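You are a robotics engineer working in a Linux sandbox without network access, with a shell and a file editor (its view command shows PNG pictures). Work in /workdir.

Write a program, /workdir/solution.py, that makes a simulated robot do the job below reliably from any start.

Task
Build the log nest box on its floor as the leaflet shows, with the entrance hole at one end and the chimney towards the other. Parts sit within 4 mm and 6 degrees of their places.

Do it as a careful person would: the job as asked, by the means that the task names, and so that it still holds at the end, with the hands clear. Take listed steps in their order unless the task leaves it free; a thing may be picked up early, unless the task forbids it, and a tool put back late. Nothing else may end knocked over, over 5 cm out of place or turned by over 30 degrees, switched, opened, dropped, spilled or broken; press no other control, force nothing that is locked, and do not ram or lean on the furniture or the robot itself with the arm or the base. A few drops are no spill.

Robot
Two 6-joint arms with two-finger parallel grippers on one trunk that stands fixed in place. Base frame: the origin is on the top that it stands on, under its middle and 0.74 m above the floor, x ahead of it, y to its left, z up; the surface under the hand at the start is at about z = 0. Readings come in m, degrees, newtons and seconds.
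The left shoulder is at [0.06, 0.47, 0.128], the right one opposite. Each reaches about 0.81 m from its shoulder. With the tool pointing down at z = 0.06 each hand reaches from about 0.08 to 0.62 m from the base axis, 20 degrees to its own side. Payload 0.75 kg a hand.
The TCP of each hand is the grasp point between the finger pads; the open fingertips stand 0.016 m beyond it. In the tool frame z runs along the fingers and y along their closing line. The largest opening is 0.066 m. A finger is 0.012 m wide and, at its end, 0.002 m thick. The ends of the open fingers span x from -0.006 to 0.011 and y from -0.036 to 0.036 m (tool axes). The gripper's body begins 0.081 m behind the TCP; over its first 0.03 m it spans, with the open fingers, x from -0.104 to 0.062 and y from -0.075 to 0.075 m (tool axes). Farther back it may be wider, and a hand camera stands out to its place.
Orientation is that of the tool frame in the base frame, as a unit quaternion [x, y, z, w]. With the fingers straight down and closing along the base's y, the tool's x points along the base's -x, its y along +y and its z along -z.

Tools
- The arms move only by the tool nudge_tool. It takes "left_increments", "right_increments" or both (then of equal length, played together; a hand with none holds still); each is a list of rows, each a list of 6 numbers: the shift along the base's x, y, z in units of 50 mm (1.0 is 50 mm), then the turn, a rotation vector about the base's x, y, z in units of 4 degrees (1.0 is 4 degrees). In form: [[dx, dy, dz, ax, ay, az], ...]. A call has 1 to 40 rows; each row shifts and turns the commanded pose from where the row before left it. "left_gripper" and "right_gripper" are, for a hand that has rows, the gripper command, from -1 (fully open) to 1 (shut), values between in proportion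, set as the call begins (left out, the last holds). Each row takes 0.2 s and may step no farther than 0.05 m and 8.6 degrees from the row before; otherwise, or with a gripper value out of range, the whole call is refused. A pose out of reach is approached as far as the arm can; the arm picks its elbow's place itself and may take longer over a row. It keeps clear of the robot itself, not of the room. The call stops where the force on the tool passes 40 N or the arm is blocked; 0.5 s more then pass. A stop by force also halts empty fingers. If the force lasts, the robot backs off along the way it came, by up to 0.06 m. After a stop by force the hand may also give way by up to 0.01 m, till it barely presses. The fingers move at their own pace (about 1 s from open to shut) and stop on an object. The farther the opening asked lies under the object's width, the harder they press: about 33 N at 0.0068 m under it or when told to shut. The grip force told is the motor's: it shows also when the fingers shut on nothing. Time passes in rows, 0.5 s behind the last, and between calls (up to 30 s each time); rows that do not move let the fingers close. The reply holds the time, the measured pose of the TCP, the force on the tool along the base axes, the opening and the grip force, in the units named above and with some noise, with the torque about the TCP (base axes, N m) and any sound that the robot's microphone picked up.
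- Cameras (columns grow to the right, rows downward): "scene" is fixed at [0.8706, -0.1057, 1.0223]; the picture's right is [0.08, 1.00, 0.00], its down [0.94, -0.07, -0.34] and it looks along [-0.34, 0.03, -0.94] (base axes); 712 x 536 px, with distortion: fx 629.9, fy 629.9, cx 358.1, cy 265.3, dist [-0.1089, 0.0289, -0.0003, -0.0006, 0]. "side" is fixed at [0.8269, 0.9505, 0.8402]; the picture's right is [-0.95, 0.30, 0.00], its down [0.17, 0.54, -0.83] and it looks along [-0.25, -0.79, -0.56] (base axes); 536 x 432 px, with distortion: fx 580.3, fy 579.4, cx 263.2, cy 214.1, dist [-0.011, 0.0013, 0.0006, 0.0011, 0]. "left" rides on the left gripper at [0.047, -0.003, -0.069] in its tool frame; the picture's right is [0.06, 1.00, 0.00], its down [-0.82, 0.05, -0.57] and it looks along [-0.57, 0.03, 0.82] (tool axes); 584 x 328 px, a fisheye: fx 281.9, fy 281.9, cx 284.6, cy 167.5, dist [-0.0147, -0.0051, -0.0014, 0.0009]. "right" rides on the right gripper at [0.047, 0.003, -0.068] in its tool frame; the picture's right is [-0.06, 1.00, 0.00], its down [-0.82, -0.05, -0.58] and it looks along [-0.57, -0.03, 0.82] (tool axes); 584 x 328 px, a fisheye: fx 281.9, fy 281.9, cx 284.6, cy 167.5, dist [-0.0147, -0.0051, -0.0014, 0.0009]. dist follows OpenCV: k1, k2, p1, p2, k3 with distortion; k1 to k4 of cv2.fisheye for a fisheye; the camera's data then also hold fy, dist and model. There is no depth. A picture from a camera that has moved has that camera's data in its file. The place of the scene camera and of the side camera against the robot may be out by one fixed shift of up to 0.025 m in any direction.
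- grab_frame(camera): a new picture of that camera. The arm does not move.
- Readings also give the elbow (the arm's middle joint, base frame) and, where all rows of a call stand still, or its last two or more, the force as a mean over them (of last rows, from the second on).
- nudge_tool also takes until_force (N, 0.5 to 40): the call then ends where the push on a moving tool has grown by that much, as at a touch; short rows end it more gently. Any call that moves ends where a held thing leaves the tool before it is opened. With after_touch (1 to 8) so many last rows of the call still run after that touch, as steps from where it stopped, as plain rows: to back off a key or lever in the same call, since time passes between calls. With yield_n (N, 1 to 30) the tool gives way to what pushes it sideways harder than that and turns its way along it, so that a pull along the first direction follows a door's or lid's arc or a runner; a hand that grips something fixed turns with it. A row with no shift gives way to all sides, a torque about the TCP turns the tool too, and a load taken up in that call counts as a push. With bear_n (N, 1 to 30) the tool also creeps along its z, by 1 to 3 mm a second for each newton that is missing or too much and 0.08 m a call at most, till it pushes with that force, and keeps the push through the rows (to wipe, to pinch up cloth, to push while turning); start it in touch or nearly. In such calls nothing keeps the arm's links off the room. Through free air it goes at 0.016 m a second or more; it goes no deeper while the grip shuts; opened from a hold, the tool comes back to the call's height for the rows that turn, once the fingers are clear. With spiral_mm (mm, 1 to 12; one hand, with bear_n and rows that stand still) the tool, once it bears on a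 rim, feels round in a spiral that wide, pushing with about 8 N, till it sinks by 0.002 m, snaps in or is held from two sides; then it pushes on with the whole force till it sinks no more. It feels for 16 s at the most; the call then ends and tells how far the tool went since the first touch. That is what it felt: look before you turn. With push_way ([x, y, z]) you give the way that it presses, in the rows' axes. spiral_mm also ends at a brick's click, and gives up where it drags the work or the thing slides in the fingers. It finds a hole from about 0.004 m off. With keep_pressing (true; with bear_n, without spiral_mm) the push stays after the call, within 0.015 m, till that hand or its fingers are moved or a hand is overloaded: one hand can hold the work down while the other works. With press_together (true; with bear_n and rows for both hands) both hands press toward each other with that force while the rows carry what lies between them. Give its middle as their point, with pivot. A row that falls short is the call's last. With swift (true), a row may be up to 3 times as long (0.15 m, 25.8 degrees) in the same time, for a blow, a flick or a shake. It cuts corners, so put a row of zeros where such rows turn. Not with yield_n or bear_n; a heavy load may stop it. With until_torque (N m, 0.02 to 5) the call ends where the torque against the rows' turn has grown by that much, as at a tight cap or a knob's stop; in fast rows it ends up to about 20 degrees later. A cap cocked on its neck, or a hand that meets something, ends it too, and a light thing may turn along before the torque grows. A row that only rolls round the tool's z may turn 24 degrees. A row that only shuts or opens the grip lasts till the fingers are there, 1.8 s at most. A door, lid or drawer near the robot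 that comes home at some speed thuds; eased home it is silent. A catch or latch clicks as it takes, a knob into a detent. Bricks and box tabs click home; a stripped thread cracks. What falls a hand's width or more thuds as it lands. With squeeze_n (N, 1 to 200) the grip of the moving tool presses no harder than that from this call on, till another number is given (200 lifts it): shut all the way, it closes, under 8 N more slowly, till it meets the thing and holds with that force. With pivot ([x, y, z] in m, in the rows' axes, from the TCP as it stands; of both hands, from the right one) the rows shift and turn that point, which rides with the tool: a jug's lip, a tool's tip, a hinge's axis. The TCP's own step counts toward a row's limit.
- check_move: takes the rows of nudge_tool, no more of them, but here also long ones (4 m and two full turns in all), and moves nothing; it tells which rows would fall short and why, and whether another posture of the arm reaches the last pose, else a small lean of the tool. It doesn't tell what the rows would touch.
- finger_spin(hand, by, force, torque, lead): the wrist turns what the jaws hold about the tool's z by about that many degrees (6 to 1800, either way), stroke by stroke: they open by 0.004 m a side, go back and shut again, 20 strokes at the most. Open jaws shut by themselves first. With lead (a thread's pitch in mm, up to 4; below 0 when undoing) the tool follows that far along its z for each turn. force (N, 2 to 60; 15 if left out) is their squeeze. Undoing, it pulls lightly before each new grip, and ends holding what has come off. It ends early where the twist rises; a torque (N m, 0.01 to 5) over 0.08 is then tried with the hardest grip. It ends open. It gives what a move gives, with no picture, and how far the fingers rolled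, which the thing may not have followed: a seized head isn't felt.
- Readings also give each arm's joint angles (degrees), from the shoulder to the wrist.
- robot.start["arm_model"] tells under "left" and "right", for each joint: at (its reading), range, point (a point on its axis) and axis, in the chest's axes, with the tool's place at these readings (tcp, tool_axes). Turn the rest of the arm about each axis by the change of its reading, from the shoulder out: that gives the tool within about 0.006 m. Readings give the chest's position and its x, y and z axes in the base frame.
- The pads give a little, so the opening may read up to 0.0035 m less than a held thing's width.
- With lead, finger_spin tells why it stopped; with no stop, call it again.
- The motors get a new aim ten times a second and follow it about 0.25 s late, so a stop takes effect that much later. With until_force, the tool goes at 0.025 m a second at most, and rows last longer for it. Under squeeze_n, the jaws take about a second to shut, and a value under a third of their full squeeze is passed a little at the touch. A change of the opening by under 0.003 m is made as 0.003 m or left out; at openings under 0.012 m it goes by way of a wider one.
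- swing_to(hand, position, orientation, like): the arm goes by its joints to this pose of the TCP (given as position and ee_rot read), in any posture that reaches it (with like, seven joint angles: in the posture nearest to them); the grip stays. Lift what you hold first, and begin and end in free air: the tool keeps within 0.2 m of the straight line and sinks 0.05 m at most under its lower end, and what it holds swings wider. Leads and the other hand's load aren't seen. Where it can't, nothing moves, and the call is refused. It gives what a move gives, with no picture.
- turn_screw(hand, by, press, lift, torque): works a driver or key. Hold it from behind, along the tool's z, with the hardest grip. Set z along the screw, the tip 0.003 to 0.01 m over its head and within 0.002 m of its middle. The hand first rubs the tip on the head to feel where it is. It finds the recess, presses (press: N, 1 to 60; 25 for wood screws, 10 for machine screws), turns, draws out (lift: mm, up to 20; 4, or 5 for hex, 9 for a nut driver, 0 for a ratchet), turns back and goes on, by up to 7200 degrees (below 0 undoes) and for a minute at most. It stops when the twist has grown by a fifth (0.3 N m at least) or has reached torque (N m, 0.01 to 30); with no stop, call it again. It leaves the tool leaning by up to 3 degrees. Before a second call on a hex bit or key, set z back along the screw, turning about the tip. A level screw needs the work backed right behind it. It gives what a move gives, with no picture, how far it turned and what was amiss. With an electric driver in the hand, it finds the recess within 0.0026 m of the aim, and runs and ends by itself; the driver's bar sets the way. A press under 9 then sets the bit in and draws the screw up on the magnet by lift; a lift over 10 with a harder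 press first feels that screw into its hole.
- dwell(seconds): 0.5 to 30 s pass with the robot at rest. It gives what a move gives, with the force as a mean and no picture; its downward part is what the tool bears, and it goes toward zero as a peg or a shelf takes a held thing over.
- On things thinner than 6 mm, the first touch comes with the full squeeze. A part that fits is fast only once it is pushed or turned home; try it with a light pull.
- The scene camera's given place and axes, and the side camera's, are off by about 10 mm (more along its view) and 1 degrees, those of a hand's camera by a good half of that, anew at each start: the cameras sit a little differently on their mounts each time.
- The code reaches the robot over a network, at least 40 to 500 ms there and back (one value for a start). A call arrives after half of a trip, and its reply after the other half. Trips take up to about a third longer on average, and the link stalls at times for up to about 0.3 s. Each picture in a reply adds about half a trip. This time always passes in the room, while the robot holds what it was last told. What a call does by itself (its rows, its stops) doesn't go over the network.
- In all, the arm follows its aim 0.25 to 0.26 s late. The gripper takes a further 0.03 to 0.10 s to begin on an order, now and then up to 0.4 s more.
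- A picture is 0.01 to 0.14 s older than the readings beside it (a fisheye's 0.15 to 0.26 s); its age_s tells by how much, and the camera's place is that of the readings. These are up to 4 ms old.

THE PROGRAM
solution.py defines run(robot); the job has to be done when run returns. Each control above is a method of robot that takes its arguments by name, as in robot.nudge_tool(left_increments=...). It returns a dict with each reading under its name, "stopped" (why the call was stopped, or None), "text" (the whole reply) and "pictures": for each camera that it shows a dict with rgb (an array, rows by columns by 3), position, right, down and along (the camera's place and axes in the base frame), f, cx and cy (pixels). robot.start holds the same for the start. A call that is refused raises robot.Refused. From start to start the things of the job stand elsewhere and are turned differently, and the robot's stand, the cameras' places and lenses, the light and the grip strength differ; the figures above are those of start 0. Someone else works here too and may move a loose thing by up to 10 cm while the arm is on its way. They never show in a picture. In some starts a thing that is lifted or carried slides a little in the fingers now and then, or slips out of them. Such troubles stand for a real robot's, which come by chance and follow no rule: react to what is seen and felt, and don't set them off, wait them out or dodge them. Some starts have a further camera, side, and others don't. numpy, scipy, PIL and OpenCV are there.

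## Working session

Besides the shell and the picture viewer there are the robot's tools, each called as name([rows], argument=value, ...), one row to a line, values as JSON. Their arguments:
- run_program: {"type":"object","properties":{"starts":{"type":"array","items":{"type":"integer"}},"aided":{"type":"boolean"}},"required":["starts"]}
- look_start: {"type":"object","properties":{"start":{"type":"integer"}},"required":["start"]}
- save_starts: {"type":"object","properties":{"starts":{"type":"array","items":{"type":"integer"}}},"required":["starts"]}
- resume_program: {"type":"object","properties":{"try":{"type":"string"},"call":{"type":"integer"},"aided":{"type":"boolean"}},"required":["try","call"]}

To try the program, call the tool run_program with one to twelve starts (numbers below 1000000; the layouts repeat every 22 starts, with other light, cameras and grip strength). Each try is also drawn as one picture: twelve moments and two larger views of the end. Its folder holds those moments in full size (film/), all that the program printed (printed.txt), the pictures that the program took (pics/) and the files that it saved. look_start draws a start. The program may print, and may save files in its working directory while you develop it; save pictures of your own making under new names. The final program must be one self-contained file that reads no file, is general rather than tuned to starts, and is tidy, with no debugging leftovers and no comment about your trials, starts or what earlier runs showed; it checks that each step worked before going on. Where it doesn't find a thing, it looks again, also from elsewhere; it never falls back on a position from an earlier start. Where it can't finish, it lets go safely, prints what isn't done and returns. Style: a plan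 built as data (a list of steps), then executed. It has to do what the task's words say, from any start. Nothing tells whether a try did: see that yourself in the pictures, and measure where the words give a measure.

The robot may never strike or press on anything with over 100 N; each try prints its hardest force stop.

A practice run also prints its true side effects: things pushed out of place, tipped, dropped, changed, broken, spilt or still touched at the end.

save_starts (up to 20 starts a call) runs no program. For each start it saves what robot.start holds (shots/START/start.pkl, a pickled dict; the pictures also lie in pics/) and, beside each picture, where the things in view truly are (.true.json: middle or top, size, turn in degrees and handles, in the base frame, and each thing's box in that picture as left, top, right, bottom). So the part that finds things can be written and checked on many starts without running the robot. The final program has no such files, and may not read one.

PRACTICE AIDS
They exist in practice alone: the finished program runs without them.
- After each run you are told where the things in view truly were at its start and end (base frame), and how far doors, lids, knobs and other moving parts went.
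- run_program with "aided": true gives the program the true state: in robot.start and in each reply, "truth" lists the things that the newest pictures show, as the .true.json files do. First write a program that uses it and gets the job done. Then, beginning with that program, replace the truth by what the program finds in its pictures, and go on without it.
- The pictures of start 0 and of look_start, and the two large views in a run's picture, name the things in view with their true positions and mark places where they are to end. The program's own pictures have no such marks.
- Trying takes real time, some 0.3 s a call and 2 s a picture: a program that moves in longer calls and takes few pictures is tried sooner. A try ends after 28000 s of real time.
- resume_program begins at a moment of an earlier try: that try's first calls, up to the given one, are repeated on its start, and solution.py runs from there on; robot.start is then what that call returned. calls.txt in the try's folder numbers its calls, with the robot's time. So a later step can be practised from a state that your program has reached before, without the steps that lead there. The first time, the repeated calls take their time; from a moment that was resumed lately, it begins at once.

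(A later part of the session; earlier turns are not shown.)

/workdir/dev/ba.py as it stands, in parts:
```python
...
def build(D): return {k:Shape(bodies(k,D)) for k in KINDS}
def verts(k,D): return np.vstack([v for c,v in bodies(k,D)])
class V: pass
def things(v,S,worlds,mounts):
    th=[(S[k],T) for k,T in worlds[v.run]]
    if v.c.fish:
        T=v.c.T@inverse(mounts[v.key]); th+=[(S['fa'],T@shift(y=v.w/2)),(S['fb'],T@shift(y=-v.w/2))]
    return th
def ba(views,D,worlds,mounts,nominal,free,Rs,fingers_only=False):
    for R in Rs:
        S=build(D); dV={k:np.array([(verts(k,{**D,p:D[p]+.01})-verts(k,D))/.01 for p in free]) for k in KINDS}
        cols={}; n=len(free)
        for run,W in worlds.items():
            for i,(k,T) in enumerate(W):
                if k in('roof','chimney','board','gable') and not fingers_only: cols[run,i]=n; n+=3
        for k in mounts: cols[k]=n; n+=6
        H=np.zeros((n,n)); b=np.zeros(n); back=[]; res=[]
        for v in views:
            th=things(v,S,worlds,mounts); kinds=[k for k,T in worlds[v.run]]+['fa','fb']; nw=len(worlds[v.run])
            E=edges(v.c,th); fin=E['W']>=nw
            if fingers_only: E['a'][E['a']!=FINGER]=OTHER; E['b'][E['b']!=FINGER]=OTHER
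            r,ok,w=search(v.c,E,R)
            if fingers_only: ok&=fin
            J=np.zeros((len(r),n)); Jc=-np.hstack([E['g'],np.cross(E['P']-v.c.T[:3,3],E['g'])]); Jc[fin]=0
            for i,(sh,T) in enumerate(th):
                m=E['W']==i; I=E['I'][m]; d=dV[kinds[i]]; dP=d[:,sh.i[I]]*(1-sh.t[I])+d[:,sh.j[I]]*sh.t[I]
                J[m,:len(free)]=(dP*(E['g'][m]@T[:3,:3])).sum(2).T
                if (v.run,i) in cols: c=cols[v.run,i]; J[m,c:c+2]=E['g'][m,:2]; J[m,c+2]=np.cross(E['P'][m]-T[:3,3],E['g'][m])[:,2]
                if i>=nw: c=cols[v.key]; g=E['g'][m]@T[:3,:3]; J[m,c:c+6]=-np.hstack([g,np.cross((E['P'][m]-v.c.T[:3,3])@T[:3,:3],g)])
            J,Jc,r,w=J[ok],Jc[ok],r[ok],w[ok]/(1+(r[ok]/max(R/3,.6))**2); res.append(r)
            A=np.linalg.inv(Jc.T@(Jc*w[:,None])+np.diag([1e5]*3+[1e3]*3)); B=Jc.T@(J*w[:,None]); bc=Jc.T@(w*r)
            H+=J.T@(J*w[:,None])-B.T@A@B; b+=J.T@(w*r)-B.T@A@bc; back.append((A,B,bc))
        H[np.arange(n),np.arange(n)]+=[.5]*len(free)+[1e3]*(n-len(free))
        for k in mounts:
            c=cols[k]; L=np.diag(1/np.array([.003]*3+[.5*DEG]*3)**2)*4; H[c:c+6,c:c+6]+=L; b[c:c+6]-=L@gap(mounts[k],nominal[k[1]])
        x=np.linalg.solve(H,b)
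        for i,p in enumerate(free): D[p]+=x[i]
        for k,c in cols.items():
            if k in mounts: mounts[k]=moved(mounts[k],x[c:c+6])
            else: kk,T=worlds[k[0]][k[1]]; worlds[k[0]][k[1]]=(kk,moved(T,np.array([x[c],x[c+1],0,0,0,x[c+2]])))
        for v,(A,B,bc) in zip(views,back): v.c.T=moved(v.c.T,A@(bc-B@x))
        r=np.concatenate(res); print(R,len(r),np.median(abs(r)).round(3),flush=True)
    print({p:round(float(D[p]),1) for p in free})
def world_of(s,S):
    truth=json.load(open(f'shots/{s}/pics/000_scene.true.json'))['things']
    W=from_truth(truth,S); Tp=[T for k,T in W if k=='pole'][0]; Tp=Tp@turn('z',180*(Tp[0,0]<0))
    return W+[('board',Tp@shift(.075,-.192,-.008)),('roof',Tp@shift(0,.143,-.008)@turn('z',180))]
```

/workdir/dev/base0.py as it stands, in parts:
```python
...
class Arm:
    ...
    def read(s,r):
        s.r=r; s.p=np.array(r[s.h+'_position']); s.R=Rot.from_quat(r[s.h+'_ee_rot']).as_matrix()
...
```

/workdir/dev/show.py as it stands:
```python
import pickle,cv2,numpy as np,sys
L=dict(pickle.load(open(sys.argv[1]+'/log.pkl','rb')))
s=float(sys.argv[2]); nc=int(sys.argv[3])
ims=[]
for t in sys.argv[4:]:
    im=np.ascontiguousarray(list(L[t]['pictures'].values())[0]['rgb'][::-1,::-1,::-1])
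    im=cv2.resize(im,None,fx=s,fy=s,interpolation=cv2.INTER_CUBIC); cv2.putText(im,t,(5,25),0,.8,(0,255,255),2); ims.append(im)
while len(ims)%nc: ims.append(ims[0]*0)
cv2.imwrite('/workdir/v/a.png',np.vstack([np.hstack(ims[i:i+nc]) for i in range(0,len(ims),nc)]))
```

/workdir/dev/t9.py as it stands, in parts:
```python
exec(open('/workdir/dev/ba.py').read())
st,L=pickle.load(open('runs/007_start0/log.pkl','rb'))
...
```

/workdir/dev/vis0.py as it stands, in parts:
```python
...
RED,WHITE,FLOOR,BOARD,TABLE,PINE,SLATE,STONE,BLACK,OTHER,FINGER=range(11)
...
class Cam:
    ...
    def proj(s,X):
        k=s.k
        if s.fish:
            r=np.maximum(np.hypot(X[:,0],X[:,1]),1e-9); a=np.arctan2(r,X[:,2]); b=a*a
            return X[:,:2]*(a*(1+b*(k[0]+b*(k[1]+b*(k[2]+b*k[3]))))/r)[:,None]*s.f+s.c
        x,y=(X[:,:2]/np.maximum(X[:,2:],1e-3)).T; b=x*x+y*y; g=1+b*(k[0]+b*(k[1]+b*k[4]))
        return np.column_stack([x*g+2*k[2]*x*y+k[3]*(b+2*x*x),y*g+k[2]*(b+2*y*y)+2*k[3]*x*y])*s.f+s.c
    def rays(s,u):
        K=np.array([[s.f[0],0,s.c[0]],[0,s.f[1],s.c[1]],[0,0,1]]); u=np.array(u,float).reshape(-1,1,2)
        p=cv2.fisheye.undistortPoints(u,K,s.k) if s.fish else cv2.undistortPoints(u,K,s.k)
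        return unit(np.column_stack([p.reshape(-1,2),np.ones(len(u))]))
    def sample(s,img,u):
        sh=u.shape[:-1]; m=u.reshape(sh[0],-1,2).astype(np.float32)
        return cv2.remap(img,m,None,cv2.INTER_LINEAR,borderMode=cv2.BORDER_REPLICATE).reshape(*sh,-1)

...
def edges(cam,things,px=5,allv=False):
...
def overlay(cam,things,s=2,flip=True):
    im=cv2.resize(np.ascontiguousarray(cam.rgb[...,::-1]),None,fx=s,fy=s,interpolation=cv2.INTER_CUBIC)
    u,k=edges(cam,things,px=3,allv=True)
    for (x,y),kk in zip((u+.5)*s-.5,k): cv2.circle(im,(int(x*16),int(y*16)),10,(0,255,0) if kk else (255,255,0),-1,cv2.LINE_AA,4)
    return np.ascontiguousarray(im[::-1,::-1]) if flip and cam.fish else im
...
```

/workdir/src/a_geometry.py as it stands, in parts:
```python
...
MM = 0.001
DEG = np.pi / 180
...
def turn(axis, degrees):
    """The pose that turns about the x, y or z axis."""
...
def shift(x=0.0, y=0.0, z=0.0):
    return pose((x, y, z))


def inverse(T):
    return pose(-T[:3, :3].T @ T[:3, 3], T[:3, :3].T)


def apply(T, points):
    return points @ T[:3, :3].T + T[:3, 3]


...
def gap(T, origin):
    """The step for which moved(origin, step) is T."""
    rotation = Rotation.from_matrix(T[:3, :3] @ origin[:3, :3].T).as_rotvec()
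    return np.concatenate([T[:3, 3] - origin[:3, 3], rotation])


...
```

```bash
cd /workdir; cat dev/t4.py | head -12; python - <<'E'
import pickle
c=pickle.load(open('dev/cams0.pkl','rb')); print(type(c), list(c)[:40])
E
python dev/show.py runs/004_start0 1.25 2 l2 l3 l5 l6 l8 l10
```

```text
exec(open('/workdir/dev/vis0.py').read()); exec(open('/workdir/dev/kin0.py').read())
np.set_printoptions(linewidth=200,suppress=True,precision=2)
import sys
for s in (7,13):
    st,LOG=pickle.load(open(f'runs/005_start{s}/log.pkl','rb')); ch=Chain(st,'right'); print(ch.sh,np.array(ch.L)*1e3)
    pc=pq=None; pt=0
    for e in [e for e in LOG if e['h']=='right'][14:(48 if s==7 else 32)]:
        qc=ch.ik(e['cmd'])/DEG; q=ch.ik(toolT(e['r'],'right'))/DEG
        if pc is not None: print('%4.1f'%(e['r']['time']-pt),' '.join('%6.2f'%x for x in np.clip(qc-pc,-99,99)),'|',' '.join('%5.2f'%x for x in q-qc),'|',e['r']['right_contact_force'])
        pc,pq,pt=qc,q,e['r']['time']
    print(q,e['r']['right_joint angles'])
<class 'dict'> ['scene', 'right', 'left', 'side', 'r0', 'r1', 'r2', 'r3', 'r4', 'r5', 'r6', 'r7', 'r8', 'r9', 'r10', 'r11', 'r12', 'r13', 'r14', 'g0.5', 'g0', 'g-0.5', 'g1', 'l0', 'l1', 'l2', 'l3', 'l4', 'l5', 'l6', 'l7', 'l8', 'l9', 'l10', 'l11', 'l12']
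```

View /workdir/v/a.png

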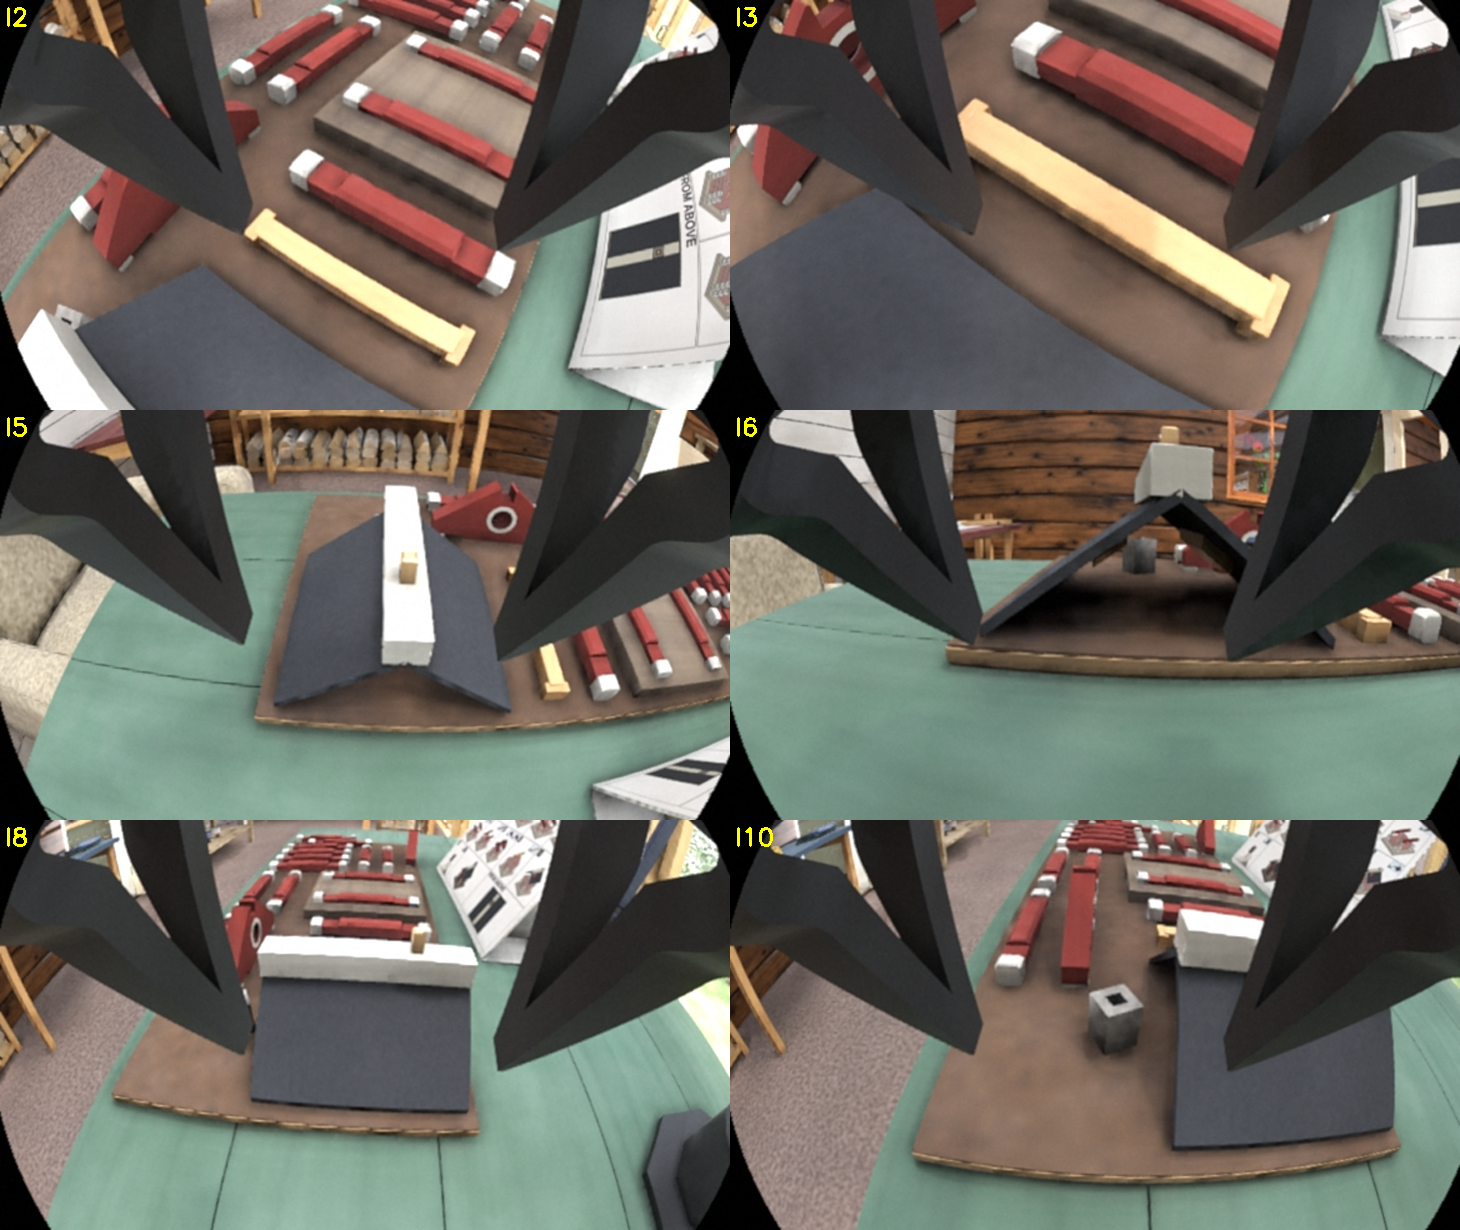

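```bash
cd /workdir; python - <<'E'
s=open('dev/ba.py').read()
s=s.replace("if k in('roof','chimney','board','gable') and not fingers_only:","if not fingers_only:")
s=s.replace("        for k in mounts:\n            c=cols[k]","""        for k,c in cols.items():
            if k not in mounts and worlds[k[0]][k[1]][0] not in('roof','chimney','board'):
                e=gap(worlds[k[0]][k[1]][1],W0.setdefault(k,worlds[k[0]][k[1]][1]))[[0,1,5]]; L=np.diag(1/np.array([.0004,.0004,.3*DEG])**2)*4; H[c:c+3,c:c+3]+=L; b[c:c+3]-=L@e
        for k in mounts:
            c=cols[k]""").replace("class V: pass","class V: pass\nW0={}").replace("            if fingers_only: ok&=fin\n","            ok&=fin if fingers_only else (E['a']!=FINGER)&(E['b']!=FINGER)\n")
open('dev/ba.py','w').write(s)
E
cat > dev/t11.py <<'E'
exec(open('/workdir/dev/ba.py').read())
D0,mounts0,nominal=pickle.load(open('dev/fing.pkl','rb')); D.update({k:D0[k] for k in 'tn tf tz tt nx ny ox oy fx fy bx bz br by0 by1 kx'.split()})
S=build(D); views=[]; worlds={}; mounts={}
def add(run,h,p,w,T):
    v=V(); v.run=run; v.key=(run,h); v.c=Cam(p); v.c.T=T; v.w=w; views.append(v); mounts.setdefault(v.key,nominal[h].copy()); return v
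worlds[0]=world_of(0,S); c0=pickle.load(open('dev/cams0.pkl','rb'))
for tag,r in pickle.load(open('runs/004_start0/log.pkl','rb')):
    if tag[0] in 'lr' and tag in c0: h='left' if tag[0]=='l' else 'right'; add(0,h,r['pictures'][h],.066,c0[tag]).tag=tag
v=[v for v in views if v.tag=='l10'][0]; d=v.c.rays([(583-(1116-730)/1.25,327-(998-820)/1.25)])[0]@v.c.T[:3,:3].T; p=v.c.T[:3,3]+d*(.046-v.c.T[2,3])/d[2]; print(p)
worlds[0].append(('chimney',shift(p[0],p[1],.029)@turn('z',40)))
C=pickle.load(open('dev/cams5.pkl','rb'))
for s in (2,7,10,21):
    st,LOG=pickle.load(open(f'runs/005_start{s}/log.pkl','rb')); worlds[s]=world_of(s,S)
    for h in('left','right'):
        for r in C[s,h][1][:12]: add(s,h,LOG[r['i']]['pics'][h],r['r'][h+'_width'],r['T'])
free='Lh W H ch n0 n1 neck ec bc slab sillx F gH gEnd slotw slotz gnotch gfoot holez holer ringr pL pc pw pcw rL rW rH rt bw bz0 bz1 bL pegx pegw pegh cw cH chole Bx By'.split()
ba(views,D,worlds,mounts,nominal,[f for f in free if f[0] in 'rbBpc' and f not in('ch','bc')],(10,8,6,5))
ba(views,D,worlds,mounts,nominal,free,(5,4,3,3,2,2))
pickle.dump((D,worlds,[(v.run,v.key,v.c.T) for v in views]),open('dev/shape.pkl','wb')); S=build(D)
cv2.imwrite('v/a.png',np.vstack([np.hstack([overlay(v.c,things(v,S,worlds,mounts),1.6) for v in views if getattr(v,'tag','') in r]) for r in(('l3','l5'),('l6','l8'),('l10','l11'))]))
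E
time python dev/t11.py
```

```text
Traceback (most recent call last):
  File "/workdir/dev/t11.py", line 9, in <module>
    v=[v for v in views if v.tag=='l10'][0]; d=v.c.rays([(583-(1116-730)/1.25,327-(998-820)/1.25)])[0]@v.c.T[:3,:3].T; p=v.c.T[:3,3]+d*(.046-v.c.T[2,3])/d[2]; print(p)
                                                                                                       ~~~~~^^^^^^^
TypeError: tuple indices must be integers or slices, not tuple

real	0m0.578s
user	0m0.681s
sys	0m0.071s
```

View /workdir/v/a.png

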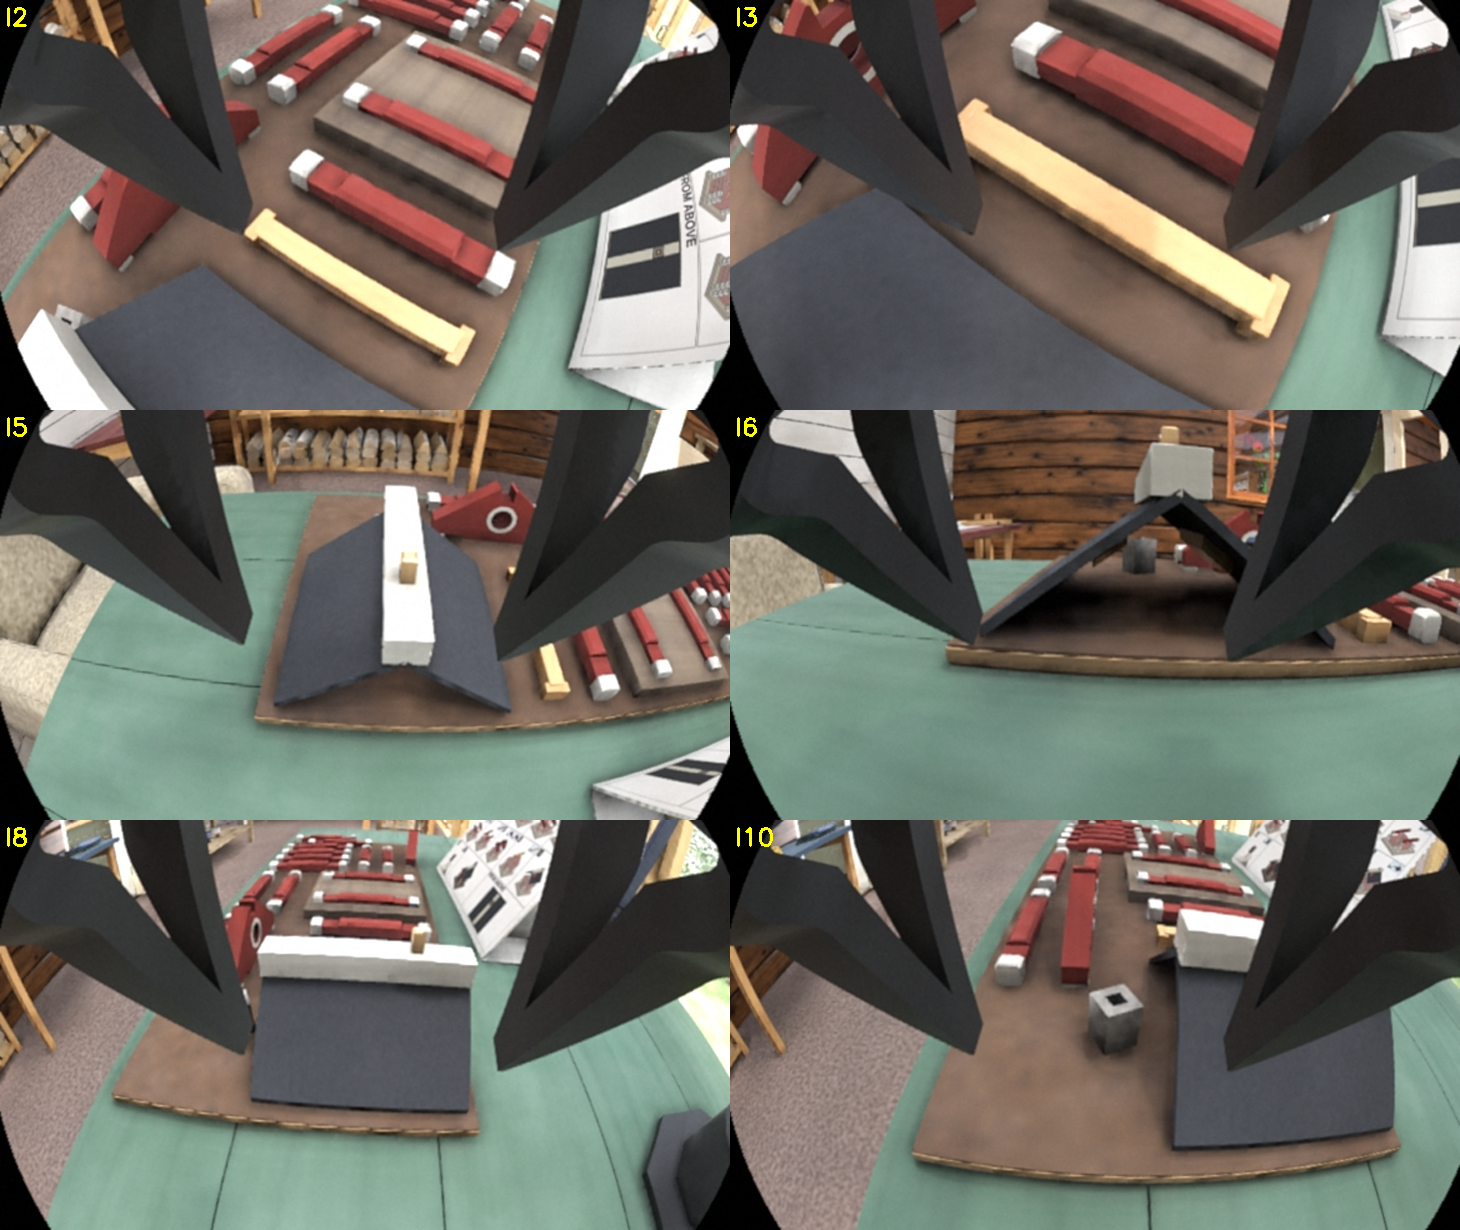

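```bash
cd /workdir; python - <<'E'
import pickle
c=pickle.load(open('dev/cams0.pkl','rb')); print([type(x) for x in c['l10']])
E
sed -i 's/\.066,c0\[tag\])/.066,[x for x in c0[tag] if getattr(x,"shape",0)==(4,4)][0])/' dev/t11.py; time python dev/t11.py
```

```text
[<class 'dict'>, <class 'numpy.ndarray'>]
[0.55 0.26 0.05]
10 69516 0.678
8 70279 0.565
6 70332 0.494
5 70226 0.471
{'ringr': 19.4, 'pL': 77.6, 'pc': 8.2, 'pw': 7.7, 'pcw': 11.3, 'rL': 90.3, 'rW': 91.5, 'rH': 67.9, 'rt': 6.1, 'bw': 14.1, 'bz0': 69.8, 'bz1': 93.3, 'bL': 90.6, 'pegx': 40.3, 'pegw': 5.1, 'pegh': 18.9, 'cw': 12.7, 'cH': 18.3, 'chole': 5.1, 'Bx': 169.4, 'By': 439.7}
5 70183 0.461
4 69413 0.339
3 69748 0.311
3 69844 0.297
2 68183 0.282
2 68237 0.27
{'Lh': 83.0, 'W': 10.8, 'H': 10.5, 'ch': 2.7, 'n0': 44.0, 'n1': 67.9, 'neck': 6.3, 'ec': 0.6, 'bc': 0.9, 'slab': 17.6, 'sillx': 56.0, 'F': 93.4, 'gH': 76.6, 'gEnd': 23.7, 'slotw': 9.2, 'slotz': 59.5, 'gnotch': 5.5, 'gfoot': 5.4, 'holez': 33.4, 'holer': 13.5, 'ringr': 19.7, 'pL': 77.3, 'pc': 8.3, 'pw': 7.6, 'pcw': 11.3, 'rL': 89.8, 'rW': 90.4, 'rH': 66.8, 'rt': 6.9, 'bw': 14.0, 'bz0': 69.8, 'bz1': 93.3, 'bL': 90.0, 'pegx': 40.2, 'pegw': 5.1, 'pegh': 18.8, 'cw': 12.7, 'cH': 18.6, 'chole': 5.2, 'Bx': 168.8, 'By': 438.8}
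real	0m53.569s
user	1m43.790s
sys	0m0.600s
```

View /workdir/v/a.png

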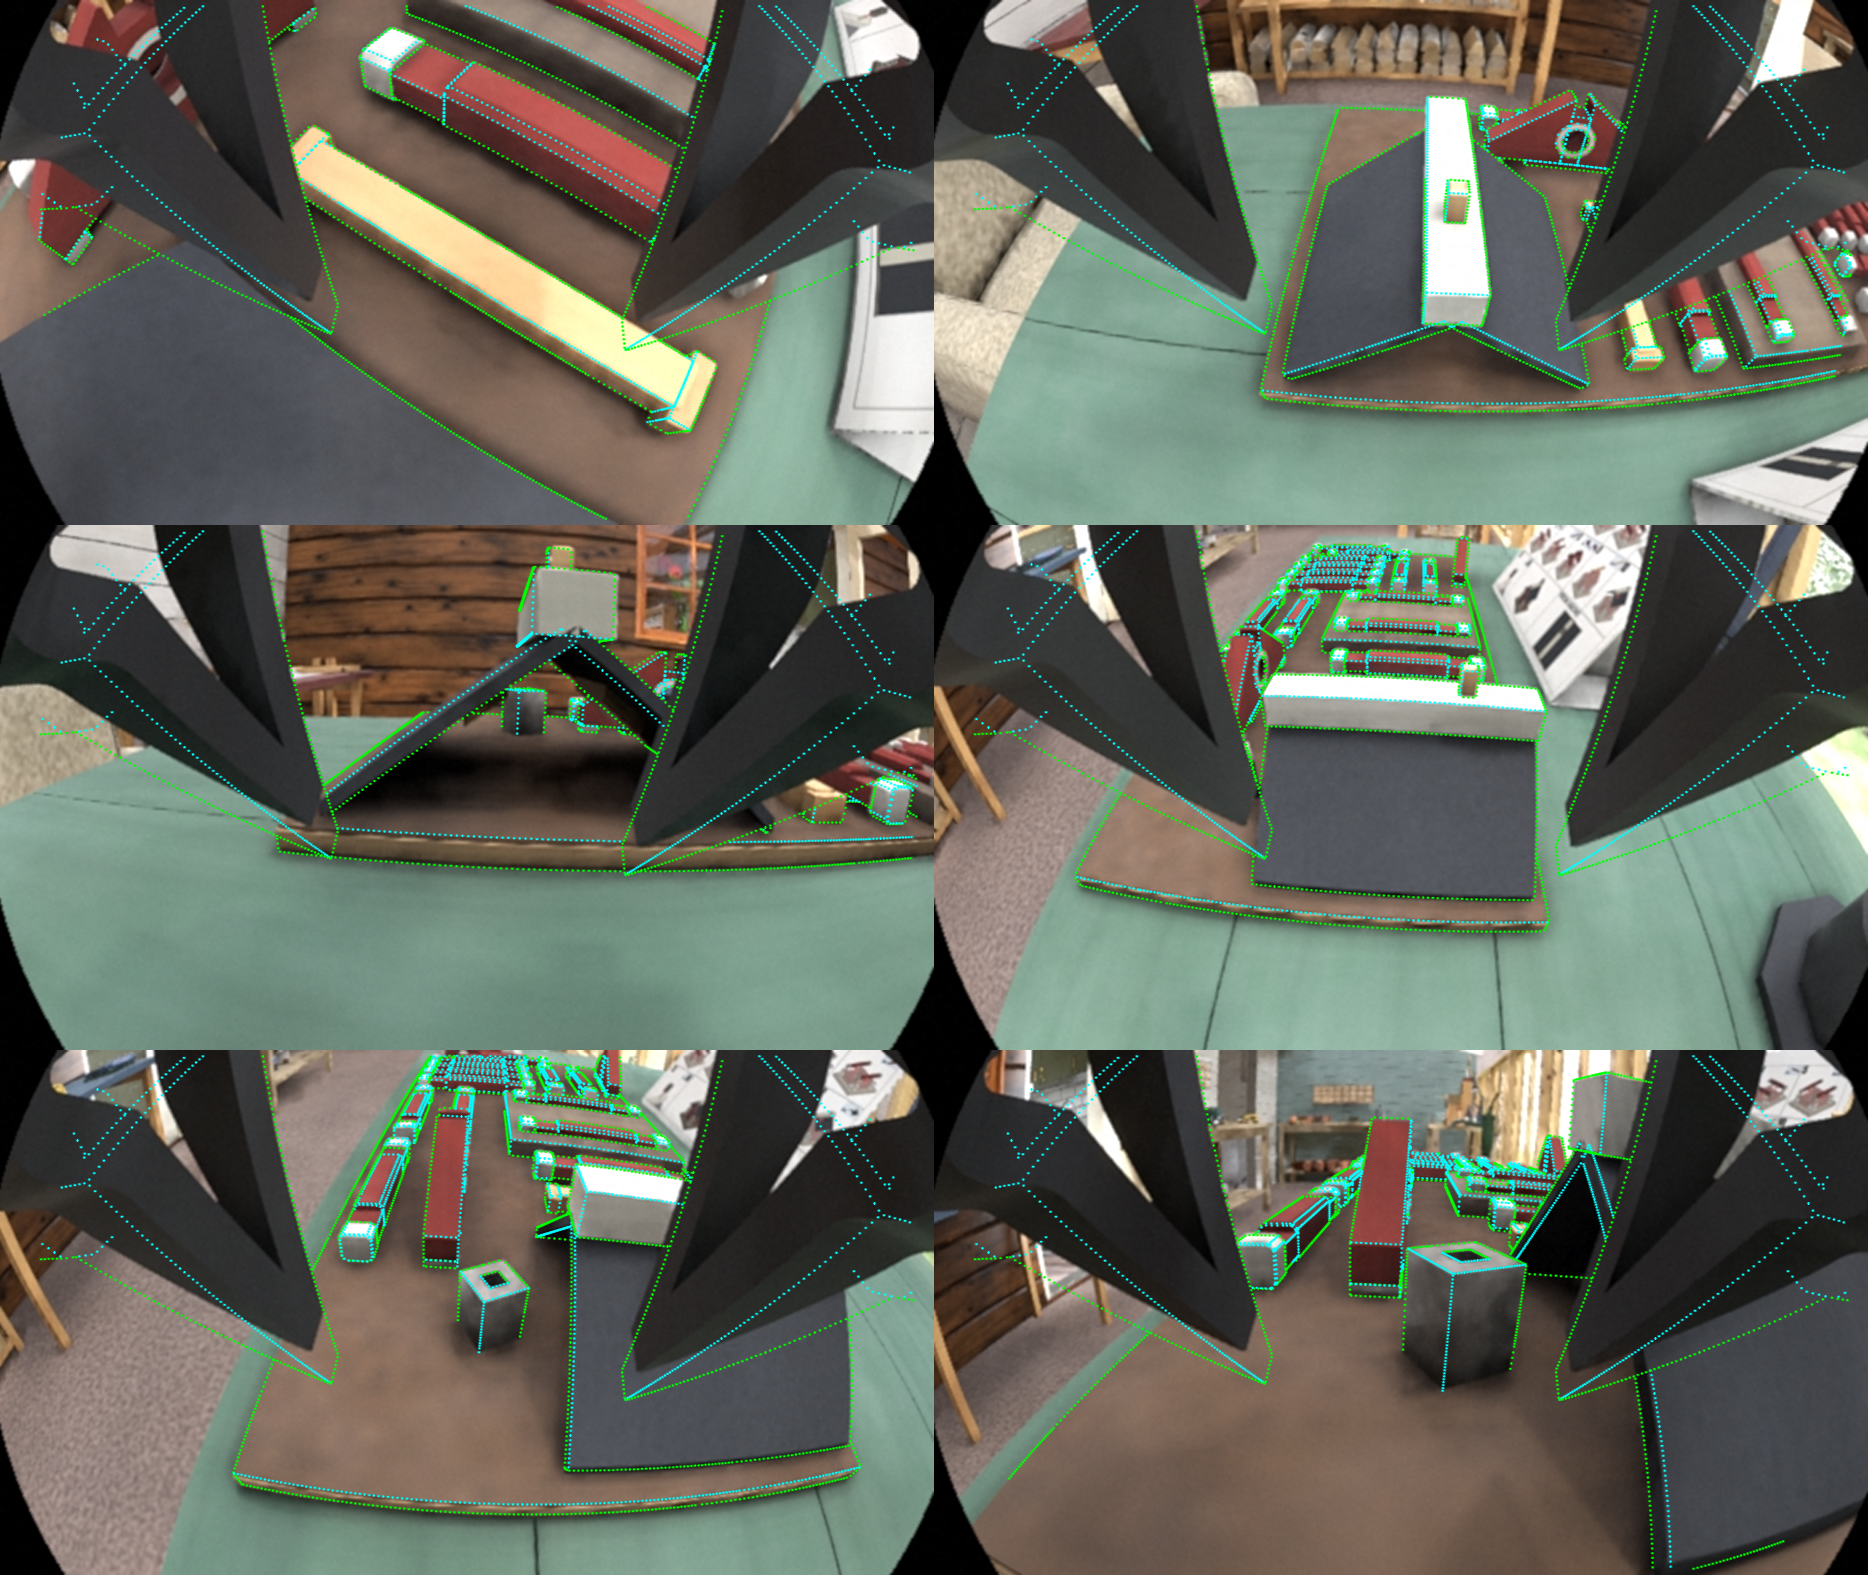

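```bash
cd /workdir; python - <<'E'
import json
for t in json.load(open('shots/0/pics/000_scene.true.json'))['things']:
    if t['name']!='notched log' or t['centre'][1]==-.215: print({k:v for k,v in t.items() if k not in('box',)})
E
```

```text
{'name': 'nest box floor', 'centre': [0.44, -0.07, 0.027], 'size': [0.188, 0.188, 0.03], 'yaw': 90.0, 'tilt': 0, 'foot_top_z': [0.012, 0.042]}
{'name': 'notched log', 'centre': [0.572, -0.215, 0.024], 'size': [0.166, 0.022, 0.023], 'yaw': 180.0, 'tilt': 0, 'foot_top_z': [0.012, 0.035]}
{'name': 'entrance gable', 'centre': [0.585, 0.13, 0.05], 'size': [0.166, 0.022, 0.076], 'yaw': 90.0, 'tilt': 0, 'foot_top_z': [0.012, 0.088]}
{'name': 'plain gable', 'centre': [0.343, -0.354, 0.05], 'size': [0.166, 0.022, 0.076], 'yaw': 84.0, 'tilt': 0, 'foot_top_z': [0.012, 0.088]}
{'name': 'ridge pole', 'centre': [0.43, 0.122, 0.02], 'size': [0.024, 0.156, 0.016], 'yaw': 90.0, 'tilt': 0, 'foot_top_z': [0.012, 0.028]}
```

```bash
cd /workdir; cat > dev/t12.py <<'E'
exec(open('/workdir/dev/ba.py').read())
D,worlds,cams=pickle.load(open('dev/shape.pkl','rb')); S=build(D); W=worlds[0]; c0=pickle.load(open('dev/cams0.pkl','rb'))
L=[(t,r) for t,r in pickle.load(open('runs/004_start0/log.pkl','rb')) if t[0] in 'lr' and t in c0]; V_=[]
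for (t,r),(run,key,T) in zip(L,cams): c=Cam(r['pictures'][key[1]]); c.T=T; V_.append(c)
th=[(S[k],T) for k,T in W]
def crops(kind,pts,n,half):
    out=[]
    for c in V_:
        for k,T in W:
            if k==kind:
                for p in pts:
                    X=apply(inverse(c.T)@T,np.array([p])*MM); u=c.proj(X)[0]
                    if X[0,2]>0 and 25<u[1]<300 and 40<u[0]<540 and (u[1]<85 or abs(u[0]-285)<70): out.append((np.linalg.norm(X),c,u))
    out.sort(key=lambda a:a[0]); ims=[]
    for r,c,u in out[:n]:
        h=half*MM/r*282; g=np.linspace(h,-h,380); uu=np.stack(np.meshgrid(u[0]+g,u[1]+g),-1).astype(np.float32)
        im=cv2.remap(c.rgb,uu,None,cv2.INTER_CUBIC); im=(255*(im/255.)**.75).astype(np.uint8)[...,::-1].copy()
        for x,y in edges(c,th,px=2,allv=True)[0]: cv2.circle(im,(int((u[0]+h-x)/2/h*379),int((u[1]+h-y)/2/h*379)),1,(0,255,0),-1)
        ims.append(im)
    return np.hstack(ims)
cv2.imwrite('v/a.png',np.vstack([crops('log',[(65,0,0),(-65,0,0)],4,30),np.hstack([crops('roof',[(40,0,102)],2,22),crops('chimney',[(0,0,10)],1,25),crops('gable',[(65,0,12),(-65,0,12)],1,32)])]))
E
python dev/t12.py
```

```text
(no output)
```

View /workdir/v/a.png

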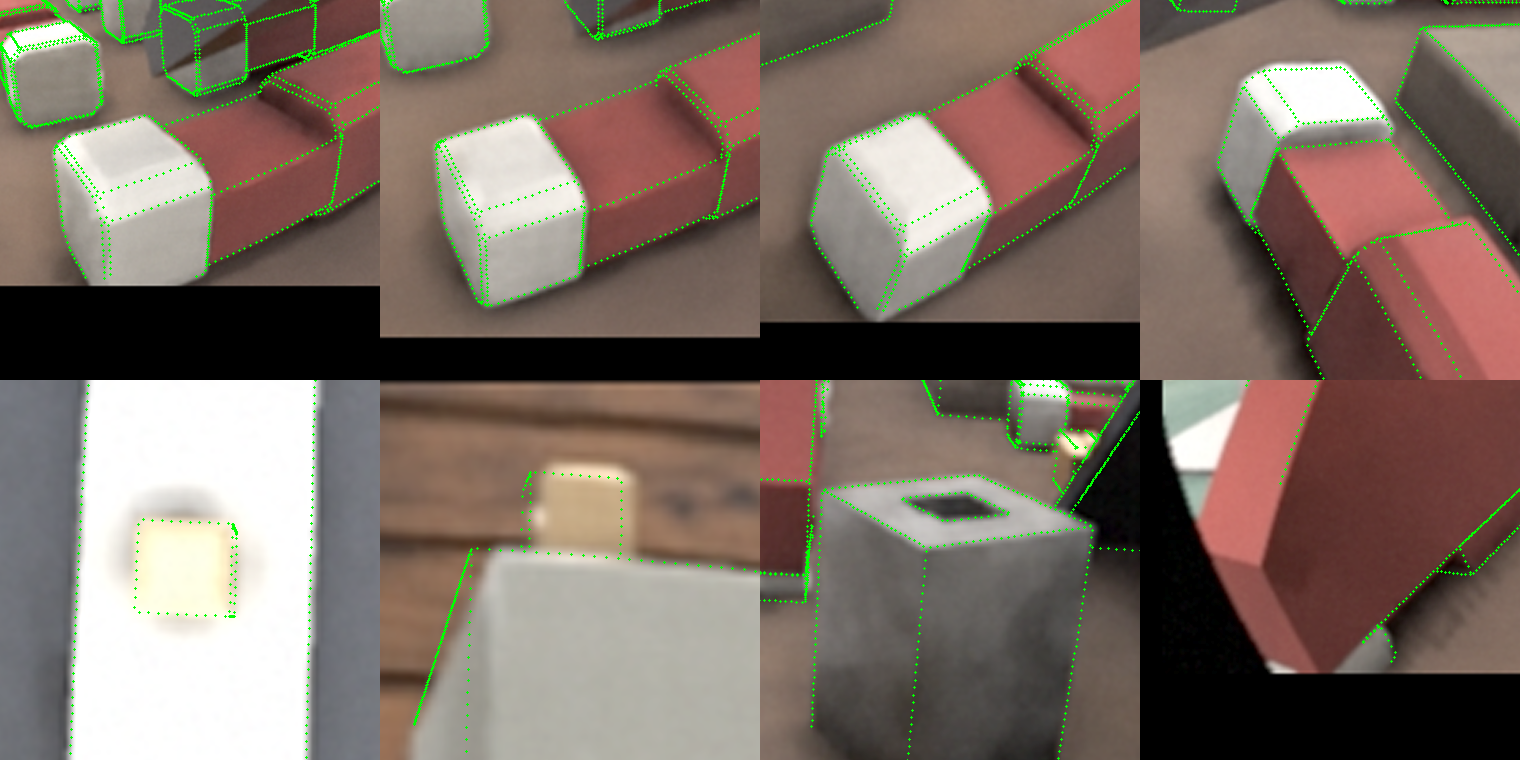

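```bash
cd /workdir
cat > dev/t13.py <<'E'
exec(open('/workdir/dev/ba.py').read())
SC=pickle.load(open('dev/startcams.pkl','rb')); ims=[]
for s in (0,1,2,3,5,8,11,16):
    st=pickle.load(open(f'shots/{s}/start.pkl','rb')); c=Cam(st['pictures']['side']); c.T=SC.get((s,'side'),c.T)
    im=np.ascontiguousarray(c.rgb[...,::-1]); 
    ims.append(cv2.resize(im,(460,370),interpolation=cv2.INTER_AREA))
    c=Cam(st['pictures']['scene']); c.T=SC[s,'scene']
    x,y=np.meshgrid(np.arange(-.05,.76,.0022),np.arange(-.506,.506,.0022),indexing='ij'); P=np.stack([x,y,0*x],-1)
    im=c.sample(c.img,c.proj(apply(inverse(c.T),P.reshape(-1,3))).reshape(x.shape+(2,))).astype(np.uint8)[...,::-1]
    ims[-1]=np.vstack([ims[-1],cv2.resize(im,(460,368))])
cv2.imwrite('v/a.png',np.vstack([np.hstack(ims[:4]),np.hstack(ims[4:])]))
E
python dev/t13.py
```

```text
(no output)
```

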